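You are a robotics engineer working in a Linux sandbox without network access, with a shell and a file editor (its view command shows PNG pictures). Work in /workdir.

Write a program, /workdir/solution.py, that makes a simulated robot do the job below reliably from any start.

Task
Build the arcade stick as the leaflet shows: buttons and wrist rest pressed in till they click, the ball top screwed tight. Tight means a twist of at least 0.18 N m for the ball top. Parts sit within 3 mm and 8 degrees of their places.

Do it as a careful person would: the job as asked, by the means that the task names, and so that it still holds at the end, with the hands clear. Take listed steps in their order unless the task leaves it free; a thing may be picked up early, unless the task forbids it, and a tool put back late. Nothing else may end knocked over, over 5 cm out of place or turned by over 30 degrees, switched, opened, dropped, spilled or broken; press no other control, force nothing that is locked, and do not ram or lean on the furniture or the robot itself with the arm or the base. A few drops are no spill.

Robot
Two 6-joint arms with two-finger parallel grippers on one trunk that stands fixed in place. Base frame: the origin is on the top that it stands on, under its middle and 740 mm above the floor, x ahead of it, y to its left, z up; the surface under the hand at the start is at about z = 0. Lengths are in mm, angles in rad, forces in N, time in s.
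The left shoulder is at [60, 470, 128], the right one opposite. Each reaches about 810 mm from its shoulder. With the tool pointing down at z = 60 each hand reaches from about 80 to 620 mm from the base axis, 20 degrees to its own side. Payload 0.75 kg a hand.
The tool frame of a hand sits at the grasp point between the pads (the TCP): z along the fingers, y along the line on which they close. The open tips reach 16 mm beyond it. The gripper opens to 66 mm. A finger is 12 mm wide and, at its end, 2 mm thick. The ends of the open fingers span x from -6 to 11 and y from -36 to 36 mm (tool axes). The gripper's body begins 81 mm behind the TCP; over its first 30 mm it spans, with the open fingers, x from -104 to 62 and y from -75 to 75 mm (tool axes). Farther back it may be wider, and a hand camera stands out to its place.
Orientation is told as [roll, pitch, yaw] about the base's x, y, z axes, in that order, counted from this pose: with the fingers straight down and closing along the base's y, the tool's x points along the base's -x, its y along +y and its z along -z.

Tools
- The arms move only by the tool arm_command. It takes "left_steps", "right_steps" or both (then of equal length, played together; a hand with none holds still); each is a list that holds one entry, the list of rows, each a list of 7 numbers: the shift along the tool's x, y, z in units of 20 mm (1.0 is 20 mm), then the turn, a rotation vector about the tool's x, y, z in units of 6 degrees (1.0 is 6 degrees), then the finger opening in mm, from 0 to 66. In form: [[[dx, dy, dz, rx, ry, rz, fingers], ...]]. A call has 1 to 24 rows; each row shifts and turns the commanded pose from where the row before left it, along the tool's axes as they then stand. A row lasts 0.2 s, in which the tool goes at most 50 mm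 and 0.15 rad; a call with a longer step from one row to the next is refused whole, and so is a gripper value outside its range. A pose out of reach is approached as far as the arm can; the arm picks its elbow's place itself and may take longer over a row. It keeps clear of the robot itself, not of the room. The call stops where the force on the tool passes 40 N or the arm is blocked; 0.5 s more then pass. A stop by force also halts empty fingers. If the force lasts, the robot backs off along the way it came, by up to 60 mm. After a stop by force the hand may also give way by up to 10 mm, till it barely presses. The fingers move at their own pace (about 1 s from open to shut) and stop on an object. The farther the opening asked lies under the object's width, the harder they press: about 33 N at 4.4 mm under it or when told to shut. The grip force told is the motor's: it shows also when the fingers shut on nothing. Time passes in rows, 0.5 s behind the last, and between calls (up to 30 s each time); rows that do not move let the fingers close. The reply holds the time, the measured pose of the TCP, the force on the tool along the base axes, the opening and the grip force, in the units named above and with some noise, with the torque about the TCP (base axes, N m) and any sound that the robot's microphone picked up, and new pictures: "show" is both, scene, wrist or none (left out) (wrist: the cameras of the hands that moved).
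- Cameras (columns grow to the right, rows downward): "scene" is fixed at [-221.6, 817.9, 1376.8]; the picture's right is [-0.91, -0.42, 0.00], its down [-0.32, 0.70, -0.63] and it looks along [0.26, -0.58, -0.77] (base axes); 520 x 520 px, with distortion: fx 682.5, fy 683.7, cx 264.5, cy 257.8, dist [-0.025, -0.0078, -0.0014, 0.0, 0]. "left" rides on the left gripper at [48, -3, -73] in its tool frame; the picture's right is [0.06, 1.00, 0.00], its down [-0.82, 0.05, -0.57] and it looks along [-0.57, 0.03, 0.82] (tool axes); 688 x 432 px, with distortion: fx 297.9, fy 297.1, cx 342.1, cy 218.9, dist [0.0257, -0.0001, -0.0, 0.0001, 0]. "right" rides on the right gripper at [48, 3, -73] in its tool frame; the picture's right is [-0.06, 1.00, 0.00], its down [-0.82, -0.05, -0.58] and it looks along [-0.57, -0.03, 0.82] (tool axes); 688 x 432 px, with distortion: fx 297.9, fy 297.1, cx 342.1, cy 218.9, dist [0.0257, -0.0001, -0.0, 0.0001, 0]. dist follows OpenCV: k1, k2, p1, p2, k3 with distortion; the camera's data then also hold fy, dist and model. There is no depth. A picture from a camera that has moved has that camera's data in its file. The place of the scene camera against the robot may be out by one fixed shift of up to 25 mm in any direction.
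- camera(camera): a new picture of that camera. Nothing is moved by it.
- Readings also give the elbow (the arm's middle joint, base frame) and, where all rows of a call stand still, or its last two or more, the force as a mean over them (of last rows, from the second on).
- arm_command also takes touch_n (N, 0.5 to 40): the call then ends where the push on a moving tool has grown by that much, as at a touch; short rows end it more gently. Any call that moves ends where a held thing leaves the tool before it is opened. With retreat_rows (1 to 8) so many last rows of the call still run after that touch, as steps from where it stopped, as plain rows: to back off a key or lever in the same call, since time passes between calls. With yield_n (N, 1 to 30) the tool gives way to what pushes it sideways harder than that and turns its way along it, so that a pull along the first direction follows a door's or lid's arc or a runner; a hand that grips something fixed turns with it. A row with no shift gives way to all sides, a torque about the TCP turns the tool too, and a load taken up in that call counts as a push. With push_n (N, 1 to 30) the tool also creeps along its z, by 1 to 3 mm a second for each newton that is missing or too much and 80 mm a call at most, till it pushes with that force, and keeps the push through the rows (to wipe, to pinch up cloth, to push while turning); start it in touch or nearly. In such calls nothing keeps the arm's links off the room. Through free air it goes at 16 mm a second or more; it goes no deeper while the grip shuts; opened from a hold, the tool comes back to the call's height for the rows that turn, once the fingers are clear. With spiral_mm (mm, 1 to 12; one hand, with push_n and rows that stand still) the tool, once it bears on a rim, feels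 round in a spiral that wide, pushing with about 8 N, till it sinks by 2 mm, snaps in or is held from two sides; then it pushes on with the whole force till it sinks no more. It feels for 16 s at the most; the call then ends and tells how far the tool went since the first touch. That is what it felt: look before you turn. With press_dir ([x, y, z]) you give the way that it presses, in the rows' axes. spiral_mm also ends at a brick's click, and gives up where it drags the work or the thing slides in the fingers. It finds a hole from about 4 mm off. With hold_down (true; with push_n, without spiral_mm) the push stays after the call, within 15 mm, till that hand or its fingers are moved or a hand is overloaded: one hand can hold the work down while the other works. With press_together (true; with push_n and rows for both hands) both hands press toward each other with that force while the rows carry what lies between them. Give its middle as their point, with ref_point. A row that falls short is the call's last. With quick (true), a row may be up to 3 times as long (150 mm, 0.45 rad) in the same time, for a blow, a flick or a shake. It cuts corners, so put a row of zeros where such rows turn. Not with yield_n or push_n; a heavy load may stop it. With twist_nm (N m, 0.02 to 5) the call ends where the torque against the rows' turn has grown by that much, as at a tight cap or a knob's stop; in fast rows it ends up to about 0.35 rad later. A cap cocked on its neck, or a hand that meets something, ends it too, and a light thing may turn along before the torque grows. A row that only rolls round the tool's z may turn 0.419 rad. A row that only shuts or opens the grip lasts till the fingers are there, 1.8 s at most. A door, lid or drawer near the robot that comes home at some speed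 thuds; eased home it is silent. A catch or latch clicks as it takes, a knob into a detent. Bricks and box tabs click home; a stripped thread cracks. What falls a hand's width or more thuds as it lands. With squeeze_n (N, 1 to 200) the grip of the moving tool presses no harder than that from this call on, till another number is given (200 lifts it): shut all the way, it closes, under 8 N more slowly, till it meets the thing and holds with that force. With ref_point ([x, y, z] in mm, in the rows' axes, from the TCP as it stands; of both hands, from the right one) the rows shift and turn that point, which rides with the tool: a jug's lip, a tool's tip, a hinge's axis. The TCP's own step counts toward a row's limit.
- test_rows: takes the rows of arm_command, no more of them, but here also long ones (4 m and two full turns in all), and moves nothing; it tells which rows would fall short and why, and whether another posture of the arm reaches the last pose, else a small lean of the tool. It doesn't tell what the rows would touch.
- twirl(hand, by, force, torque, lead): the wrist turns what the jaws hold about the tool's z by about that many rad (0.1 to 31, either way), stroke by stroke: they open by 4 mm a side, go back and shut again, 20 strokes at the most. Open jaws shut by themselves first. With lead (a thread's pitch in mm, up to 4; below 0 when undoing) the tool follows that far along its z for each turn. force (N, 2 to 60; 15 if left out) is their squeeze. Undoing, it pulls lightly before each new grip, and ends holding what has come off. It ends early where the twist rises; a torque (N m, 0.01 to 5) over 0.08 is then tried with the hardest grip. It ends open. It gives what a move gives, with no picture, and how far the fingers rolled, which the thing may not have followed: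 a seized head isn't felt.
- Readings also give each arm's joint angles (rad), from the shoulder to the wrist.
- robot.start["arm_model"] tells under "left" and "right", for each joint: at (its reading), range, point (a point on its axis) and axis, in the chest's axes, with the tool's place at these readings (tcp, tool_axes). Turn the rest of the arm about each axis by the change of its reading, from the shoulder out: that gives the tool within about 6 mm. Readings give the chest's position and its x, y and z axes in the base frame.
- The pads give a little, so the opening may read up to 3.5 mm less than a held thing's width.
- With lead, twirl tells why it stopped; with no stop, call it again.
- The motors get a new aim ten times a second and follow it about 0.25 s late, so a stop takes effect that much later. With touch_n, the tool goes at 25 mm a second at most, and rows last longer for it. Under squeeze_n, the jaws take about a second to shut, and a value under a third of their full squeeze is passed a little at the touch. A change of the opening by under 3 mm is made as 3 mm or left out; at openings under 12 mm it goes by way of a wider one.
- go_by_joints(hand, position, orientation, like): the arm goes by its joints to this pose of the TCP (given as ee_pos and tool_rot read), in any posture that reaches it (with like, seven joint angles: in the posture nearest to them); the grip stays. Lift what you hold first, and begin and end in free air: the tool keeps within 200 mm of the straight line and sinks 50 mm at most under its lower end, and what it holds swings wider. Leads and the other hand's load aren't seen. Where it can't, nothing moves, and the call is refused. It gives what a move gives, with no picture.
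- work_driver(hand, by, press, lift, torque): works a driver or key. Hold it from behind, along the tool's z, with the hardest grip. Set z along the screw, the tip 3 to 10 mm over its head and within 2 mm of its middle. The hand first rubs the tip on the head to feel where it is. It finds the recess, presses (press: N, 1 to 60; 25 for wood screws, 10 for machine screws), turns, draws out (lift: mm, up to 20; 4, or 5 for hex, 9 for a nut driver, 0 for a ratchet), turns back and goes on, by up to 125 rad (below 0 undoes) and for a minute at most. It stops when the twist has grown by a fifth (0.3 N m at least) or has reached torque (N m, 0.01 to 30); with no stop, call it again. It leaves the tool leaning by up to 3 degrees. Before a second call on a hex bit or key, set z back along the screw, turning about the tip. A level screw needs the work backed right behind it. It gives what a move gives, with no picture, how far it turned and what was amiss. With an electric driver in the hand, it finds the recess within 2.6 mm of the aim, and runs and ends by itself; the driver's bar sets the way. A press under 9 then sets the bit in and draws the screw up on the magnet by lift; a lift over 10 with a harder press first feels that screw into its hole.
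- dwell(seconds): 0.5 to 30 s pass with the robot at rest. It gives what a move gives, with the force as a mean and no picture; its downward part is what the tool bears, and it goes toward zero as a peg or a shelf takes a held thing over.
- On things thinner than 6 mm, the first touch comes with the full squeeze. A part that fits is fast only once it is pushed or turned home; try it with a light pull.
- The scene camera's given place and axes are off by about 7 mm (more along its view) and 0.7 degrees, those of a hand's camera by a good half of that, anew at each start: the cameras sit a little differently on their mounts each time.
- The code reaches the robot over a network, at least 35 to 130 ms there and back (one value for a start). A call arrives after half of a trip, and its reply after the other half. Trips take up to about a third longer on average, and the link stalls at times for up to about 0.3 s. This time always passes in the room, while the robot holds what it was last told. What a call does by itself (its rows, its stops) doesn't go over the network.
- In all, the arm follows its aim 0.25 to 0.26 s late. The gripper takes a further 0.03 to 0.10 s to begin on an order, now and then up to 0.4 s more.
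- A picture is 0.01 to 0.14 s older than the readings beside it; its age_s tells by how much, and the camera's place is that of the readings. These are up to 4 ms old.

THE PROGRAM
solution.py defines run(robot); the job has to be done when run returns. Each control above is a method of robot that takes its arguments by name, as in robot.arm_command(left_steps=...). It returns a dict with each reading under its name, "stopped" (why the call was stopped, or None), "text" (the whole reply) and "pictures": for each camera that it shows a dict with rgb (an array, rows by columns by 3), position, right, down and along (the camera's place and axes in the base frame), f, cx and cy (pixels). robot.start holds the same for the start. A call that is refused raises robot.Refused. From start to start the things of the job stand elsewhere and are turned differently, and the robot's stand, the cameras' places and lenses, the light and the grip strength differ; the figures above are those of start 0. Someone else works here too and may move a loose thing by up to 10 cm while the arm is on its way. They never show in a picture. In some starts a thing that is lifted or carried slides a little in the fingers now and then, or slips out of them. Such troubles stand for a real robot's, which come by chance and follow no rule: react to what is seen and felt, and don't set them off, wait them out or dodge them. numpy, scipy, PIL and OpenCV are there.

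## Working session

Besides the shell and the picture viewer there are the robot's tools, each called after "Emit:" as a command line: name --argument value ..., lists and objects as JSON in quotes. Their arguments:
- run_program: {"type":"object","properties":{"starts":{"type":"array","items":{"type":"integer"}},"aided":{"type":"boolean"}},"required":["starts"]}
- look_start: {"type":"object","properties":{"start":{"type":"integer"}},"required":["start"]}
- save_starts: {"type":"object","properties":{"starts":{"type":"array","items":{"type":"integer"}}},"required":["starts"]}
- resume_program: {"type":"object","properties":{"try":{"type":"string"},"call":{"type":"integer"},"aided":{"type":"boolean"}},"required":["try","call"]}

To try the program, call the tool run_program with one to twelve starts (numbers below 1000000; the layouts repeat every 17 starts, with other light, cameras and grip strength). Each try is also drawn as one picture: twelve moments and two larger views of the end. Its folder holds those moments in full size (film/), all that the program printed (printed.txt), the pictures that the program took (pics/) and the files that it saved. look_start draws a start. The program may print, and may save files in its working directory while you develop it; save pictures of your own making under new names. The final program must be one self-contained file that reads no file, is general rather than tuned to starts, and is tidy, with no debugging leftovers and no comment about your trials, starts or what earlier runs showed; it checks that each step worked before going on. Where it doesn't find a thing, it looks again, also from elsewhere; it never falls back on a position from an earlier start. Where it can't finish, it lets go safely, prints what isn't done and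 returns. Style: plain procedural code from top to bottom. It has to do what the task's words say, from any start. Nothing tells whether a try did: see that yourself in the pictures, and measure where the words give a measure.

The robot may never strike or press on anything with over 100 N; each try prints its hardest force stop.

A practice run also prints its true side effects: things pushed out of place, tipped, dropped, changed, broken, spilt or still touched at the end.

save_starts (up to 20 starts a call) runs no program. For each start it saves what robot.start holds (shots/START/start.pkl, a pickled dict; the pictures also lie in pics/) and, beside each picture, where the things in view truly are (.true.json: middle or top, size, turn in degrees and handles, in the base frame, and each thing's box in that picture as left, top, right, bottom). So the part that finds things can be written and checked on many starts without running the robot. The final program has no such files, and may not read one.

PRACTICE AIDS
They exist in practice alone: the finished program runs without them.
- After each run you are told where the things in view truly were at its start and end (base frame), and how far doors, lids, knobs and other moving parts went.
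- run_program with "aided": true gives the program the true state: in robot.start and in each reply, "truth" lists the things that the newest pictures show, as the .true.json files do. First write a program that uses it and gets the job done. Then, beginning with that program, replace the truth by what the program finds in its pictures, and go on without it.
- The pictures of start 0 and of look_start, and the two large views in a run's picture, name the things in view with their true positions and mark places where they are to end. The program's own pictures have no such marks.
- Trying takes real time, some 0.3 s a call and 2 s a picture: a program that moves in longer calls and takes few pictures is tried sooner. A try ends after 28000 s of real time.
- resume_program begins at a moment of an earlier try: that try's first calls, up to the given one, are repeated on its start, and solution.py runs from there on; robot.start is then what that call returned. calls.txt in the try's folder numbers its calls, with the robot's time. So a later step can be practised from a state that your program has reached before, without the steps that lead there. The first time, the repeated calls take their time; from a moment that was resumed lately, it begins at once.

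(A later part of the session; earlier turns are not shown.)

```bash
cd /workdir; ls; ls dev dev/src runs; wc -l dev/src/*.py
```

```text
dev
pics
runs
shots
solution.py
start0
dev:
base.py
build.sh
cal1.py
cal2.py
cal3.py
cal4.py
cal5.py
cal6.py
cal7.py
cal8.py
ed.py
h_rec.py
h_survey.py
h_x.py
h_y.py
lib.py
mont.py
sol_024.py
src
t1.py
t10.py
t11.py
t12.py
t13.py
t14.py
t15.py
t16.py
t17.py
t18.py
t19.py
t2.py
t3.py
t4.py
t5.py
t6.py
t7.py
t8.py
t9.py
t_find.py

dev/src:
10_geometry.py
20_arm.py
30_camera.py
40_case.py
50_parts.py
55_room.py
60_survey.py
70_handle.py
75_ball.py
80_build.py
85_screw.py
90_run.py

runs:
002_start1
003_start3
005_start9
006_start1
006_start12
007_start1
008_start1
009_start0
010_start0
010_start4
011_start0
011_start4
012_start1
012_start12
012_start13
012_start14
012_start2
012_start3
012_start5
012_start7
012_start8
012_start9
013_start3
014_start3
015_start1
016_start1
017_start1
018_start3
019_start3
020_start3
021_start3
022_start3
023_start3
024_start2
024_start7
025_start3
026_start3
027_start3
028_start5
028_start8
   98 dev/src/10_geometry.py
  227 dev/src/20_arm.py
  162 dev/src/30_camera.py
  171 dev/src/40_case.py
  365 dev/src/50_parts.py
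  125 dev/src/55_room.py
  201 dev/src/60_survey.py
  252 dev/src/70_handle.py
   57 dev/src/75_ball.py
  178 dev/src/80_build.py
   79 dev/src/85_screw.py
   68 dev/src/90_run.py
 1983 total
```

```bash
cd /workdir; cat dev/src/00*.py dev/src/10*.py dev/src/20*.py dev/src/30*.py
```

```text
"""Builds the arcade stick as its leaflet shows.

The arms' readings are degrees off, so both arms are first calibrated against the case with their
hand cameras. Each part is then found, taken, measured in the fingers, set in its place and checked.
Lengths are in mm and angles in rad. Poses are 4 x 4 matrices in the base frame unless named otherwise.
"""
from itertools import product

import cv2
import numpy as np
from scipy.ndimage import map_coordinates
from scipy.optimize import least_squares
from scipy.spatial.transform import Rotation

UP = np.array([0.0, 0.0, 1.0])
TOOL_DOWN = np.diag([-1.0, 1.0, -1.0])


class Unfinished(Exception):
    """A step of the job that cannot be done."""


# ---------------------------------------------------------------- geometry

def turn(vector):
    return cv2.Rodrigues(np.asarray(vector, float))[0]


def turn_vector(matrix):
    return Rotation.from_matrix(matrix).as_rotvec()


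def pose(position=(0, 0, 0), axes=np.eye(3)):
    result = np.eye(4)
    result[:3, :3], result[:3, 3] = axes, position
    return result


def inverse(frame):
    return pose(-frame[:3, :3].T @ frame[:3, 3], frame[:3, :3].T)


def carry(frame, points):
    """Points given in a frame, told in its parent."""
    return np.asarray(points, float) @ frame[:3, :3].T + frame[:3, 3]


def shifted(frame, by):
    return pose(by) @ frame


def nudged(frame, change):
    """The frame shifted by change[:3] and turned about its origin by change[3:] degrees."""
    return pose(frame[:3, 3] + change[:3], turn(np.radians(change[3:])) @ frame[:3, :3])


def flat_pose(x, y, z, yaw):
    return pose((x, y, z), turn(UP * yaw))


def yaw_of(frame):
    return np.arctan2(frame[1, 0], frame[0, 0])


def tool_axes(yaw, pitch=0.0, roll=0.0):
    return Rotation.from_euler("xyz", [roll, pitch, yaw]).as_matrix() @ TOOL_DOWN


def unit(vectors):
    return vectors / (np.linalg.norm(vectors, axis=-1, keepdims=True) + 1e-12)


def square(columns):
    left, _, right = np.linalg.svd(np.column_stack(columns))
    return left @ right


def turn_onto(start, end):
    """The shortest turn that takes one direction to another."""
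    axis = np.cross(start, end)
    if np.linalg.norm(axis) < 1e-9:
        axis = np.cross(start, np.eye(3)[np.argmin(np.abs(start))])
    return turn(unit(axis) * angle_between(start, end))


def angle_between(one, other):
    return np.arccos(np.clip(unit(one) @ unit(other), -1, 1))


def wrapped(angle):
    return (angle + np.pi) % (2 * np.pi) - np.pi


def spokes(count):
    angles = np.arange(count) * 2 * np.pi / count
    return np.column_stack([np.cos(angles), np.sin(angles), np.zeros(count)])


# ---------------------------------------------------------------- arms

JOINTS = [0, 1, 3, 4, 5, 6]
LINK, WRIST = 303.0, 200.0
REACH = 584.0
TRAVEL_HEIGHT = 150.0
OPEN = 66.0
# How far the command must lead each joint to move it down (row 0) and up (row 1) its range,
# and what each metre of reach adds to that.
LEAD = np.array([[-1.5, 4, -13, -2, -3, -3], [1.5, 5, -1.5, 2, 1, 2.5]]) / 1000
LEAD_BY_REACH = np.array([[0, -74, 0, 0, 0, 0], [0, -22, 0, 0, 0, 0]]) / 1000
# How far from its goal each joint is left rather than turned back, and what the tool's misses weigh.
PLAY = np.array([1, 4, 4, 1, 1, 4]) / 1000
WEIGHTS = np.array([1, 1, 0.4, 40, 40, 20])


def make_arm(robot, name):
    start = robot.start
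    model, picture = start["arm_model"][name], start["pictures"][name]
    chest = np.array(start["chest position"], float)
    arm = {
        "robot": robot, "name": name, "grip": OPEN, "heard": [], "adrift": True, "lens": picture,
        "offsets": np.zeros(6), "gains": np.ones(3), "elbow limit": 505.0 if name == "right" else 540.0,
        "axes": unit(np.array(model["axis"], float)[JOINTS]),
        "points": np.array(model["point"], float)[JOINTS] + chest,
        "at": np.array(model["at"], float)[JOINTS],
        "range": np.array(model["range"], float)[JOINTS],
        "home": pose(model["tcp"] + chest, square(model["tool_axes"])),
        "lead": LEAD.copy(),
    }
    take_reading(arm, start)
    camera = pose(picture["position"], square([picture["right"], picture["down"], picture["along"]]))
    arm["given_mount"] = arm["mount"] = inverse(arm["read"]) @ camera
    arm["aim"] = arm["joints"] + leads(arm, arm["joints"]).mean(axis=0)
    return arm


def forward(arm, joints):
    """The tool's pose at these joint angles, and its Jacobian."""
    frame, axes, points = np.eye(4), np.empty((6, 3)), np.empty((6, 3))
    for i, (axis, point) in enumerate(zip(arm["axes"], arm["points"])):
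        axes[i], points[i] = frame[:3, :3] @ axis, carry(frame, point)
        spin = turn(axis * (joints[i] - arm["at"][i]))
        frame = frame @ pose(point - spin @ point, spin)
    frame = frame @ arm["home"]
    return frame, np.vstack([np.cross(axes, frame[:3, 3] - points).T, axes.T])


def solve_joints(arm, goal, joints):
    joints = np.array(joints, float)
    for _ in range(25):
        frame, jacobian = forward(arm, joints)
        miss = np.r_[goal[:3, 3] - frame[:3, 3], turn_vector(goal[:3, :3] @ frame[:3, :3].T)]
        step = np.linalg.lstsq(jacobian, miss, rcond=None)[0]
        joints += step * min(1.0, 0.5 / (np.abs(step).max() + 1e-12))
        if np.abs(step).max() < 1e-5:
            return joints
    return None


def wrist_reach(arm, frame):
    """The way from the shoulder to the wrist."""
    return frame[:3, 3] - WRIST * frame[:3, 2] - arm["points"][1]


def elbow_room(arm, frame):
    """How much farther the elbow, which folds back as the hand comes near, may go toward the wall."""
    reach = wrist_reach(arm, frame)
    rise = np.arctan2(reach[2], np.hypot(*reach[:2])) + np.arccos(min(np.linalg.norm(reach) / (2 * LINK), 1))
    return arm["elbow limit"] - abs(arm["points"][1][1] + LINK * np.cos(rise) * unit(reach[:2])[1])


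def posture(arm, goal):
    """The joint readings that put the tool truly at a pose, or None where it is out of reach."""
    reach = wrist_reach(arm, goal)
    if np.linalg.norm(reach) > REACH or np.hypot(*reach[:2]) < 100 or elbow_room(arm, goal) < 0:
        return None
    side = arm["axes"][0][2]
    heading = np.arctan2(reach[1], reach[0])
    yaw = np.arctan2(-goal[0, 1], goal[1, 1])
    joints = solve_joints(arm, goal, [side * heading, 0.2, 1.5, 0.0, 1.4, side * wrapped(heading - yaw)])
    if joints is None:
        return None
    joints = wrapped(joints - arm["offsets"])
    inside = (joints > arm["range"][:, 0] + 0.15) & (joints < arm["range"][:, 1] - 0.15)
    return joints if inside.all() and joints[4] > 0.2 and abs(joints[3]) < 1.7 else None


def take_reading(arm, reply):
    name = arm["name"]
    roll, pitch, yaw = reply[name + "_tool_rot"]
    arm["read"] = pose(reply[name + "_ee_pos"], tool_axes(yaw, pitch, roll))
    rough = np.array(reply[name + "_joint angles"], float)[JOINTS]
    fine = solve_joints(arm, arm["read"], rough)
    arm["joints"] = fine if fine is not None and np.abs(fine - rough).max() < 0.02 else rough
    arm["width"] = reply[name + "_width"]
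    arm["force"] = np.array(reply.get(name + "_mean force", reply[name + "_wrist_force"]), float)
    arm["twist"] = -arm["read"][:3, 2] @ reply[name + "_ft_torque"]
    arm["reply"] = reply
    arm["heard"] += [line for line in reply.get("text", "").splitlines() if line.startswith("heard")]


def tool_pose(arm):
    """Where the tool truly is."""
    return forward(arm, arm["joints"] + arm["offsets"])[0]


def off_by(arm, goal):
    return np.linalg.norm((tool_pose(arm) - goal)[:3, 3] * WEIGHTS[:3])


def rows_along(frames, grip):
    rows = []
    for before, after in zip(frames, frames[1:]):
        step = inverse(before) @ after
        rows.append([*step[:3, 3] / 20, *np.degrees(turn_vector(step[:3, :3])) / 6, grip])
    return [[float(value) for value in row] for row in rows]


def path_between(arm, start, end, stride):
    """Poses from one set of joint angles to another: straight but for the elbow's sake, never round a joint's stop."""
    first, last = forward(arm, start)[0][:3, 3], forward(arm, end)[0][:3, 3]
    count = int(max(1, np.ceil(np.linalg.norm(last - first) / stride)))
    while True:
        frames = [pose(first + share * (last - first), forward(arm, start + share * (end - start))[0][:3, :3])
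                  for share in np.linspace(0, 1, count + 1)]
        least = min(0.0, elbow_room(arm, frames[0]), elbow_room(arm, frames[-1])) - 2
        for frame in frames:
            while elbow_room(arm, frame) < least and np.linalg.norm(wrist_reach(arm, frame)) < REACH - 100:
                frame[:2, 3] += 3 * unit(wrist_reach(arm, frame)[:2])
        steps = [np.linalg.norm((a - b)[:3, 3]) for a, b in zip(frames, frames[1:])]
        turns = [np.linalg.norm(turn_vector(a[:3, :3].T @ b[:3, :3])) for a, b in zip(frames, frames[1:])]
        if max(turns) < 0.14 and max(steps) < 48:
            return frames
        count = max(count + 1, int(count * max(turns) / 0.14))


def send(arm, rows, **options):
    """Plays rows; tells whether they all ran."""
    for first in range(0, len(rows), 24):
        reply = arm["robot"].arm_command(**{arm["name"] + "_steps": [rows[first:first + 24]]}, **options)
        take_reading(arm, reply)
        if reply["stopped"] or "approached as far as" in reply["text"]:
            arm["aim"], arm["adrift"] = arm["joints"].copy(), True
            return False
    return True


def still_rows(arm, count):
    return [[0.0] * 6 + [float(arm["grip"])] for _ in range(count)]


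def leads(arm, joints):
    return arm["lead"] + LEAD_BY_REACH * np.hypot(*wrist_reach(arm, forward(arm, joints)[0])[:2]) / 1000


def aim_for(arm, goal, free):
    """The joint command that brings the tool to rest at a goal against the joints' friction."""
    gap, lead, (down, up) = goal - arm["joints"], arm["aim"] - arm["joints"], leads(arm, goal)
    stays = (np.abs(gap) < PLAY) & (gap * (lead - (down + up) / 2) < 0)
    if not stays.all():
        jacobian = forward(arm, goal + arm["offsets"])[1] * WEIGHTS[:, None]
        gap[~stays] += np.linalg.lstsq(jacobian[:, ~stays], jacobian[:, stays] @ gap[stays], rcond=None)[0]
    # A joint that sticks just short of its goal is urged harder.
    urged = free & (np.abs(gap) < 0.012)
    going = np.where(gap > 0, np.where(urged, np.maximum(lead, up), up), np.where(urged, np.minimum(lead, down), down))
    resting = np.clip(lead, 0.8 * down + 0.2 * up, 0.2 * down + 0.8 * up) if free else lead
    return arm["joints"] + np.where(stays | (np.abs(gap) < 0.0006), resting, gap + going)


def move(arm, goal, stride=40.0, free=True, **options):
    """Takes the tool straight to a true pose; tells whether nothing stopped it. Free moves teach the friction."""
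    joints = posture(arm, goal)
    if joints is None:
        return False
    before, aim = arm["joints"], aim_for(arm, joints, free)
    rows = rows_along(path_between(arm, arm["aim"], aim, stride), arm["grip"])
    arm["aim"] = aim
    if not send(arm, rows + still_rows(arm, 1), **options):
        return False
    moved = arm["joints"] - before
    if free and not arm["adrift"] and np.abs(moved).max() < 0.3:
        error = np.clip(aim - arm["joints"] - leads(arm, joints), -0.008, 0.008)
        error *= np.array([moved < -0.004, moved > 0.004])
        arm["lead"] += 0.08 * (error.sum(axis=0) + error / 2)
    return True


def renew_aim(arm):
    """Makes the commanded pose known again after a call that left it open. Only in free air."""
    aim = arm["joints"] + leads(arm, arm["joints"]).mean(axis=0)
    frame = forward(arm, aim)[0]
    angles = Rotation.from_matrix(frame[:3, :3] @ TOOL_DOWN).as_euler("xyz")
    try:
        take_reading(arm, arm["robot"].go_by_joints(
            hand=arm["name"], position=frame[:3, 3].tolist(), orientation=angles.tolist(),
            like=np.insert(aim, 2, 0.0).tolist()))
    except arm["robot"].Refused:
        return
    arm["aim"], arm["adrift"] = aim, False


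def set_grip(arm, opening, **options):
    arm["grip"] = float(np.clip(opening, 0, OPEN))
    send(arm, still_rows(arm, 3), **options)


def settle(arm, goal, within=0.4, stride=20.0):
    """Takes the tool to a pose and corrects it until it is that near; tells whether nothing was in the way."""
    for attempt in range(7):
        if not move(arm, goal, stride) or np.linalg.norm(arm["force"]) > 20:
            return False
        if off_by(arm, goal) < within * (1 + attempt / 4):
            return True
    return off_by(arm, goal) < 3


def withdraw(arm, by):
    """Moves the hand off what it may touch, and makes its commanded pose known again."""
    for share in (1.0, 0.6, 0.3):
        if posture(arm, shifted(tool_pose(arm), share * by)) is not None:
            move(arm, shifted(tool_pose(arm), share * by), 8.0)
            break
    if arm["adrift"]:
        renew_aim(arm)


# ---------------------------------------------------------------- pictures

# Corners of one finger in the tool frame, y counted outward from the inner face of its tip.
TIP_FRONT, TIP_REAR, TIP_OUTER = (8.1, 0.0, 15.8), (-1.5, 0.0, 15.8), (8.1, 2.7, 15.8)
FINGER_FRONT, FINGER_REAR = (15.65, 17.0, -20.0), (-17.6, 4.4, -30.0)
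# Level maps of the table.
MAP_CELL, MAP_CORNER, MAP_SHAPE = 3.0, np.array([-150.0, -720.0]), (400, 300)
MAP_SPOTS = np.stack([*np.mgrid[:MAP_SHAPE[0], :MAP_SHAPE[1]][::-1] * MAP_CELL + MAP_CORNER[:, None, None],
                      np.zeros(MAP_SHAPE)], axis=-1)


def make_view(arm, picture):
    return {"arm": arm, "picture": picture, "joints": arm["joints"], "width": arm["width"], "layers": {},
            "tool": tool_pose(arm), "camera": tool_pose(arm) @ arm["mount"], "mount": arm["mount"]}


def look(arm):
    reply = arm["robot"].camera(camera=arm["name"])
    return make_view(arm, reply["pictures"][arm["name"]])


def project(view, points, camera=None):
    picture = view["picture"]
    camera = view["camera"] if camera is None else camera
    local = (np.reshape(points, (-1, 3)) - camera[:3, 3]) @ camera[:3, :3]
    x, y = (local[:, :2] / np.maximum(local[:, 2:], 1e-3)).T
    k1, k2, p1, p2 = picture["dist"][:4]
    r2 = np.minimum(x * x + y * y, 4.0)
    scale = 1 + k1 * r2 + k2 * r2 * r2
    pixels = np.column_stack([(x * scale + 2 * p1 * x * y + p2 * r2) * picture["f"] + picture["cx"],
                              (y * scale + 2 * p2 * x * y + p1 * r2) * picture["fy"] + picture["cy"]])
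    pixels[local[:, 2] < 1] = -1e4
    return np.clip(pixels, -1e4, 1e4)


def rays(view, pixels):
    picture = view["picture"]
    lens = np.array([[picture["f"], 0, picture["cx"]], [0, picture["fy"], picture["cy"]], [0, 0, 1]])
    flat = cv2.undistortPoints(np.reshape(pixels, (-1, 1, 2)).astype(float), lens, np.array(picture["dist"], float))
    return unit(np.column_stack([flat[:, 0], np.ones(len(flat))])) @ view["camera"][:3, :3].T


def at_height(view, pixels, height):
    """Where the rays through these pixels meet a level plane."""
    ways, eye = rays(view, pixels), view["camera"][:3, 3]
    return eye + ways * ((height - eye[2]) / np.minimum(ways[:, 2], -0.02))[:, None]


def finger_edges(width):
    """Points on the fingers' outline in the tool frame, each edge's direction, and its side."""
    points, tangents = [], []
    for side in (1, -1):
        for start, end, count, sense in ((TIP_OUTER, FINGER_FRONT, 14, 1), (TIP_REAR, FINGER_REAR, 14, -1),
                                         (TIP_FRONT, TIP_REAR, 4, -1)):
            start, end = (np.add(corner, (0, width / 2, 0)) * (1, side, 1) for corner in (start, end))
            points.append(start + np.linspace(0.15, 0.85, count)[:, None] * (end - start))
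            tangents.append(np.tile(unit(end - start) * sense * side, (count, 1)))
    return np.vstack(points), np.vstack(tangents)


def clear_of_fingers(view, margin=3):
    """Mask of the pixels that the fingers do not cover."""
    mask = np.ones(view["picture"]["rgb"].shape[:2], np.uint8)
    front, rear = np.subtract(FINGER_FRONT, TIP_OUTER), np.subtract(FINGER_REAR, TIP_REAR)
    blade = [TIP_FRONT, TIP_REAR, TIP_REAR + 2.0 * rear, (10, 60, -66), TIP_OUTER + 2.2 * front, TIP_OUTER]
    knuckle = [(26 + 9.5 * x, y, -59 + 10.5 * z) for x, z, _ in spokes(12) for y in (5, 27)]
    for side in (1, -1):
        for corners in (blade, knuckle):
            points = (np.array(corners, float) + (0, view["width"] / 2, 0)) * (1, side, 1)
            pixels = project(view, points, view["mount"])
            hull = cv2.convexHull(np.round(pixels[pixels[:, 0] > -1e4]).astype(np.int32))
            cv2.fillConvexPoly(mask, hull, 0)
    return cv2.erode(mask, np.ones((2 * margin + 1,) * 2, np.uint8)) > 0


def inside(mask, pixels, border=2):
    columns, rows = np.round(pixels).astype(int).T
    within = (columns >= border) & (rows >= border) & (columns < mask.shape[1] - border) & (rows < mask.shape[0] - border)
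    return within & mask[np.where(within, rows, 0), np.where(within, columns, 0)]


def colours(view):
    """The picture, lightly smoothed, with the camera's colour cast taken out."""
    return cv2.GaussianBlur(view["picture"]["rgb"].astype(np.float32), (0, 0), 0.7) * view["arm"]["gains"].astype(np.float32)


def sample(image, pixels):
    return map_coordinates(image, [pixels[..., 1], pixels[..., 0]], order=1, mode="nearest")


def edge_normals(view, points, tangents, camera=None):
    """Pixels of edge points and the unit normals there, to the left of each tangent in the picture."""
    pixels = project(view, points, camera)
    along = unit(project(view, points + 0.3 * tangents, camera) - pixels)
    return pixels, np.column_stack([along[:, 1], -along[:, 0]])


def rises(image, pixels, normals, offsets):
    """How steeply an image rises along each normal at each of the offsets."""
    spots = pixels[:, None] + normals[:, None] * np.broadcast_to(offsets, (len(pixels), np.shape(offsets)[-1]))[..., None]
    return sample(image, spots + 0.8 * normals[:, None]) - sample(image, spots - 0.8 * normals[:, None])


def peaks(strength, offsets):
    """For each row of strengths the offset of its best peak, near peaks preferred, and its height."""
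    rows, last = np.arange(len(strength)), len(offsets) - 2
    best = np.argmax(strength * np.exp(-0.8 * (offsets / offsets[-1]) ** 2), axis=1)
    for _ in range(3):
        best = np.clip(best, 1, last)
        best += np.argmax([strength[rows, best + step] for step in (-1, 0, 1)], axis=0) - 1
    real = (best >= 1) & (best <= last)
    best = np.clip(best, 1, last)
    before, top, after = (strength[rows, best + step] for step in (-1, 0, 1))
    shift = np.clip(0.5 * (before - after) / np.minimum(before - 2 * top + after, -1e-9), -1, 1)
    return offsets[best] + shift * (offsets[1] - offsets[0]), np.where(real, top, 0.0)


def misses(view, edges, camera=None, frame=None):
    """Distances in pixels from model points to the picture's edges that were matched to them."""
    points, found, normals = edges
    points = points if frame is None else carry(frame, points)
    return ((project(view, points, camera) - found) * normals).sum(axis=1)


def joined(edges, more):
    return tuple(np.vstack(pair) for pair in zip(edges, more))


def robust_fit(errors, priors, start, scale):
    """Least squares that outliers among the errors do not sway."""
    values = np.array(start, float)
    for _ in range(4):
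        error = errors(values)
        weights = np.r_[1 / np.sqrt(1 + (error / scale) ** 2), np.ones(len(priors(values)))]
        now = np.r_[error, priors(values)]
        slopes = np.column_stack([(np.r_[errors(values + step), priors(values + step)] - now) / 0.01
                                  for step in 0.01 * np.eye(len(values))])
        values -= np.linalg.lstsq(slopes * weights[:, None], now * weights, rcond=None)[0]
    return values


def level_map(view, image, height):
    """An image laid out on a level plane, rows along y and columns along x, and where it is known."""
    pixels = project(view, MAP_SPOTS + height * UP)
    known = inside(clear_of_fingers(view, 6), pixels).reshape(MAP_SHAPE)
    pixels = pixels.reshape(*MAP_SHAPE, 2).astype(np.float32)
    return cv2.remap(image, pixels[..., 0], pixels[..., 1], cv2.INTER_LINEAR), known


def best_placement(maps, templates, size, yaws):
    """The score and the level pose at which templates, given by along and across, match level maps best."""
    half = int(size / MAP_CELL)
    ys, xs = np.mgrid[-half:half + 1, -half:half + 1] * MAP_CELL
    best = (-np.inf, None)
    for yaw in np.radians(yaws):
        layouts = templates(xs * np.cos(yaw) + ys * np.sin(yaw), ys * np.cos(yaw) - xs * np.sin(yaw))
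        score = sum(cv2.filter2D(np.float32(image), -1, np.float32(layout), borderType=cv2.BORDER_CONSTANT)
                    for image, layout in zip(maps, layouts))
        _, top, _, (column, row) = cv2.minMaxLoc(score)
        if top > best[0]:
            best = (top, flat_pose(*MAP_SPOTS[row, column], yaw))
    return bestcat: 'dev/src/00*.py': No such file or directory
```

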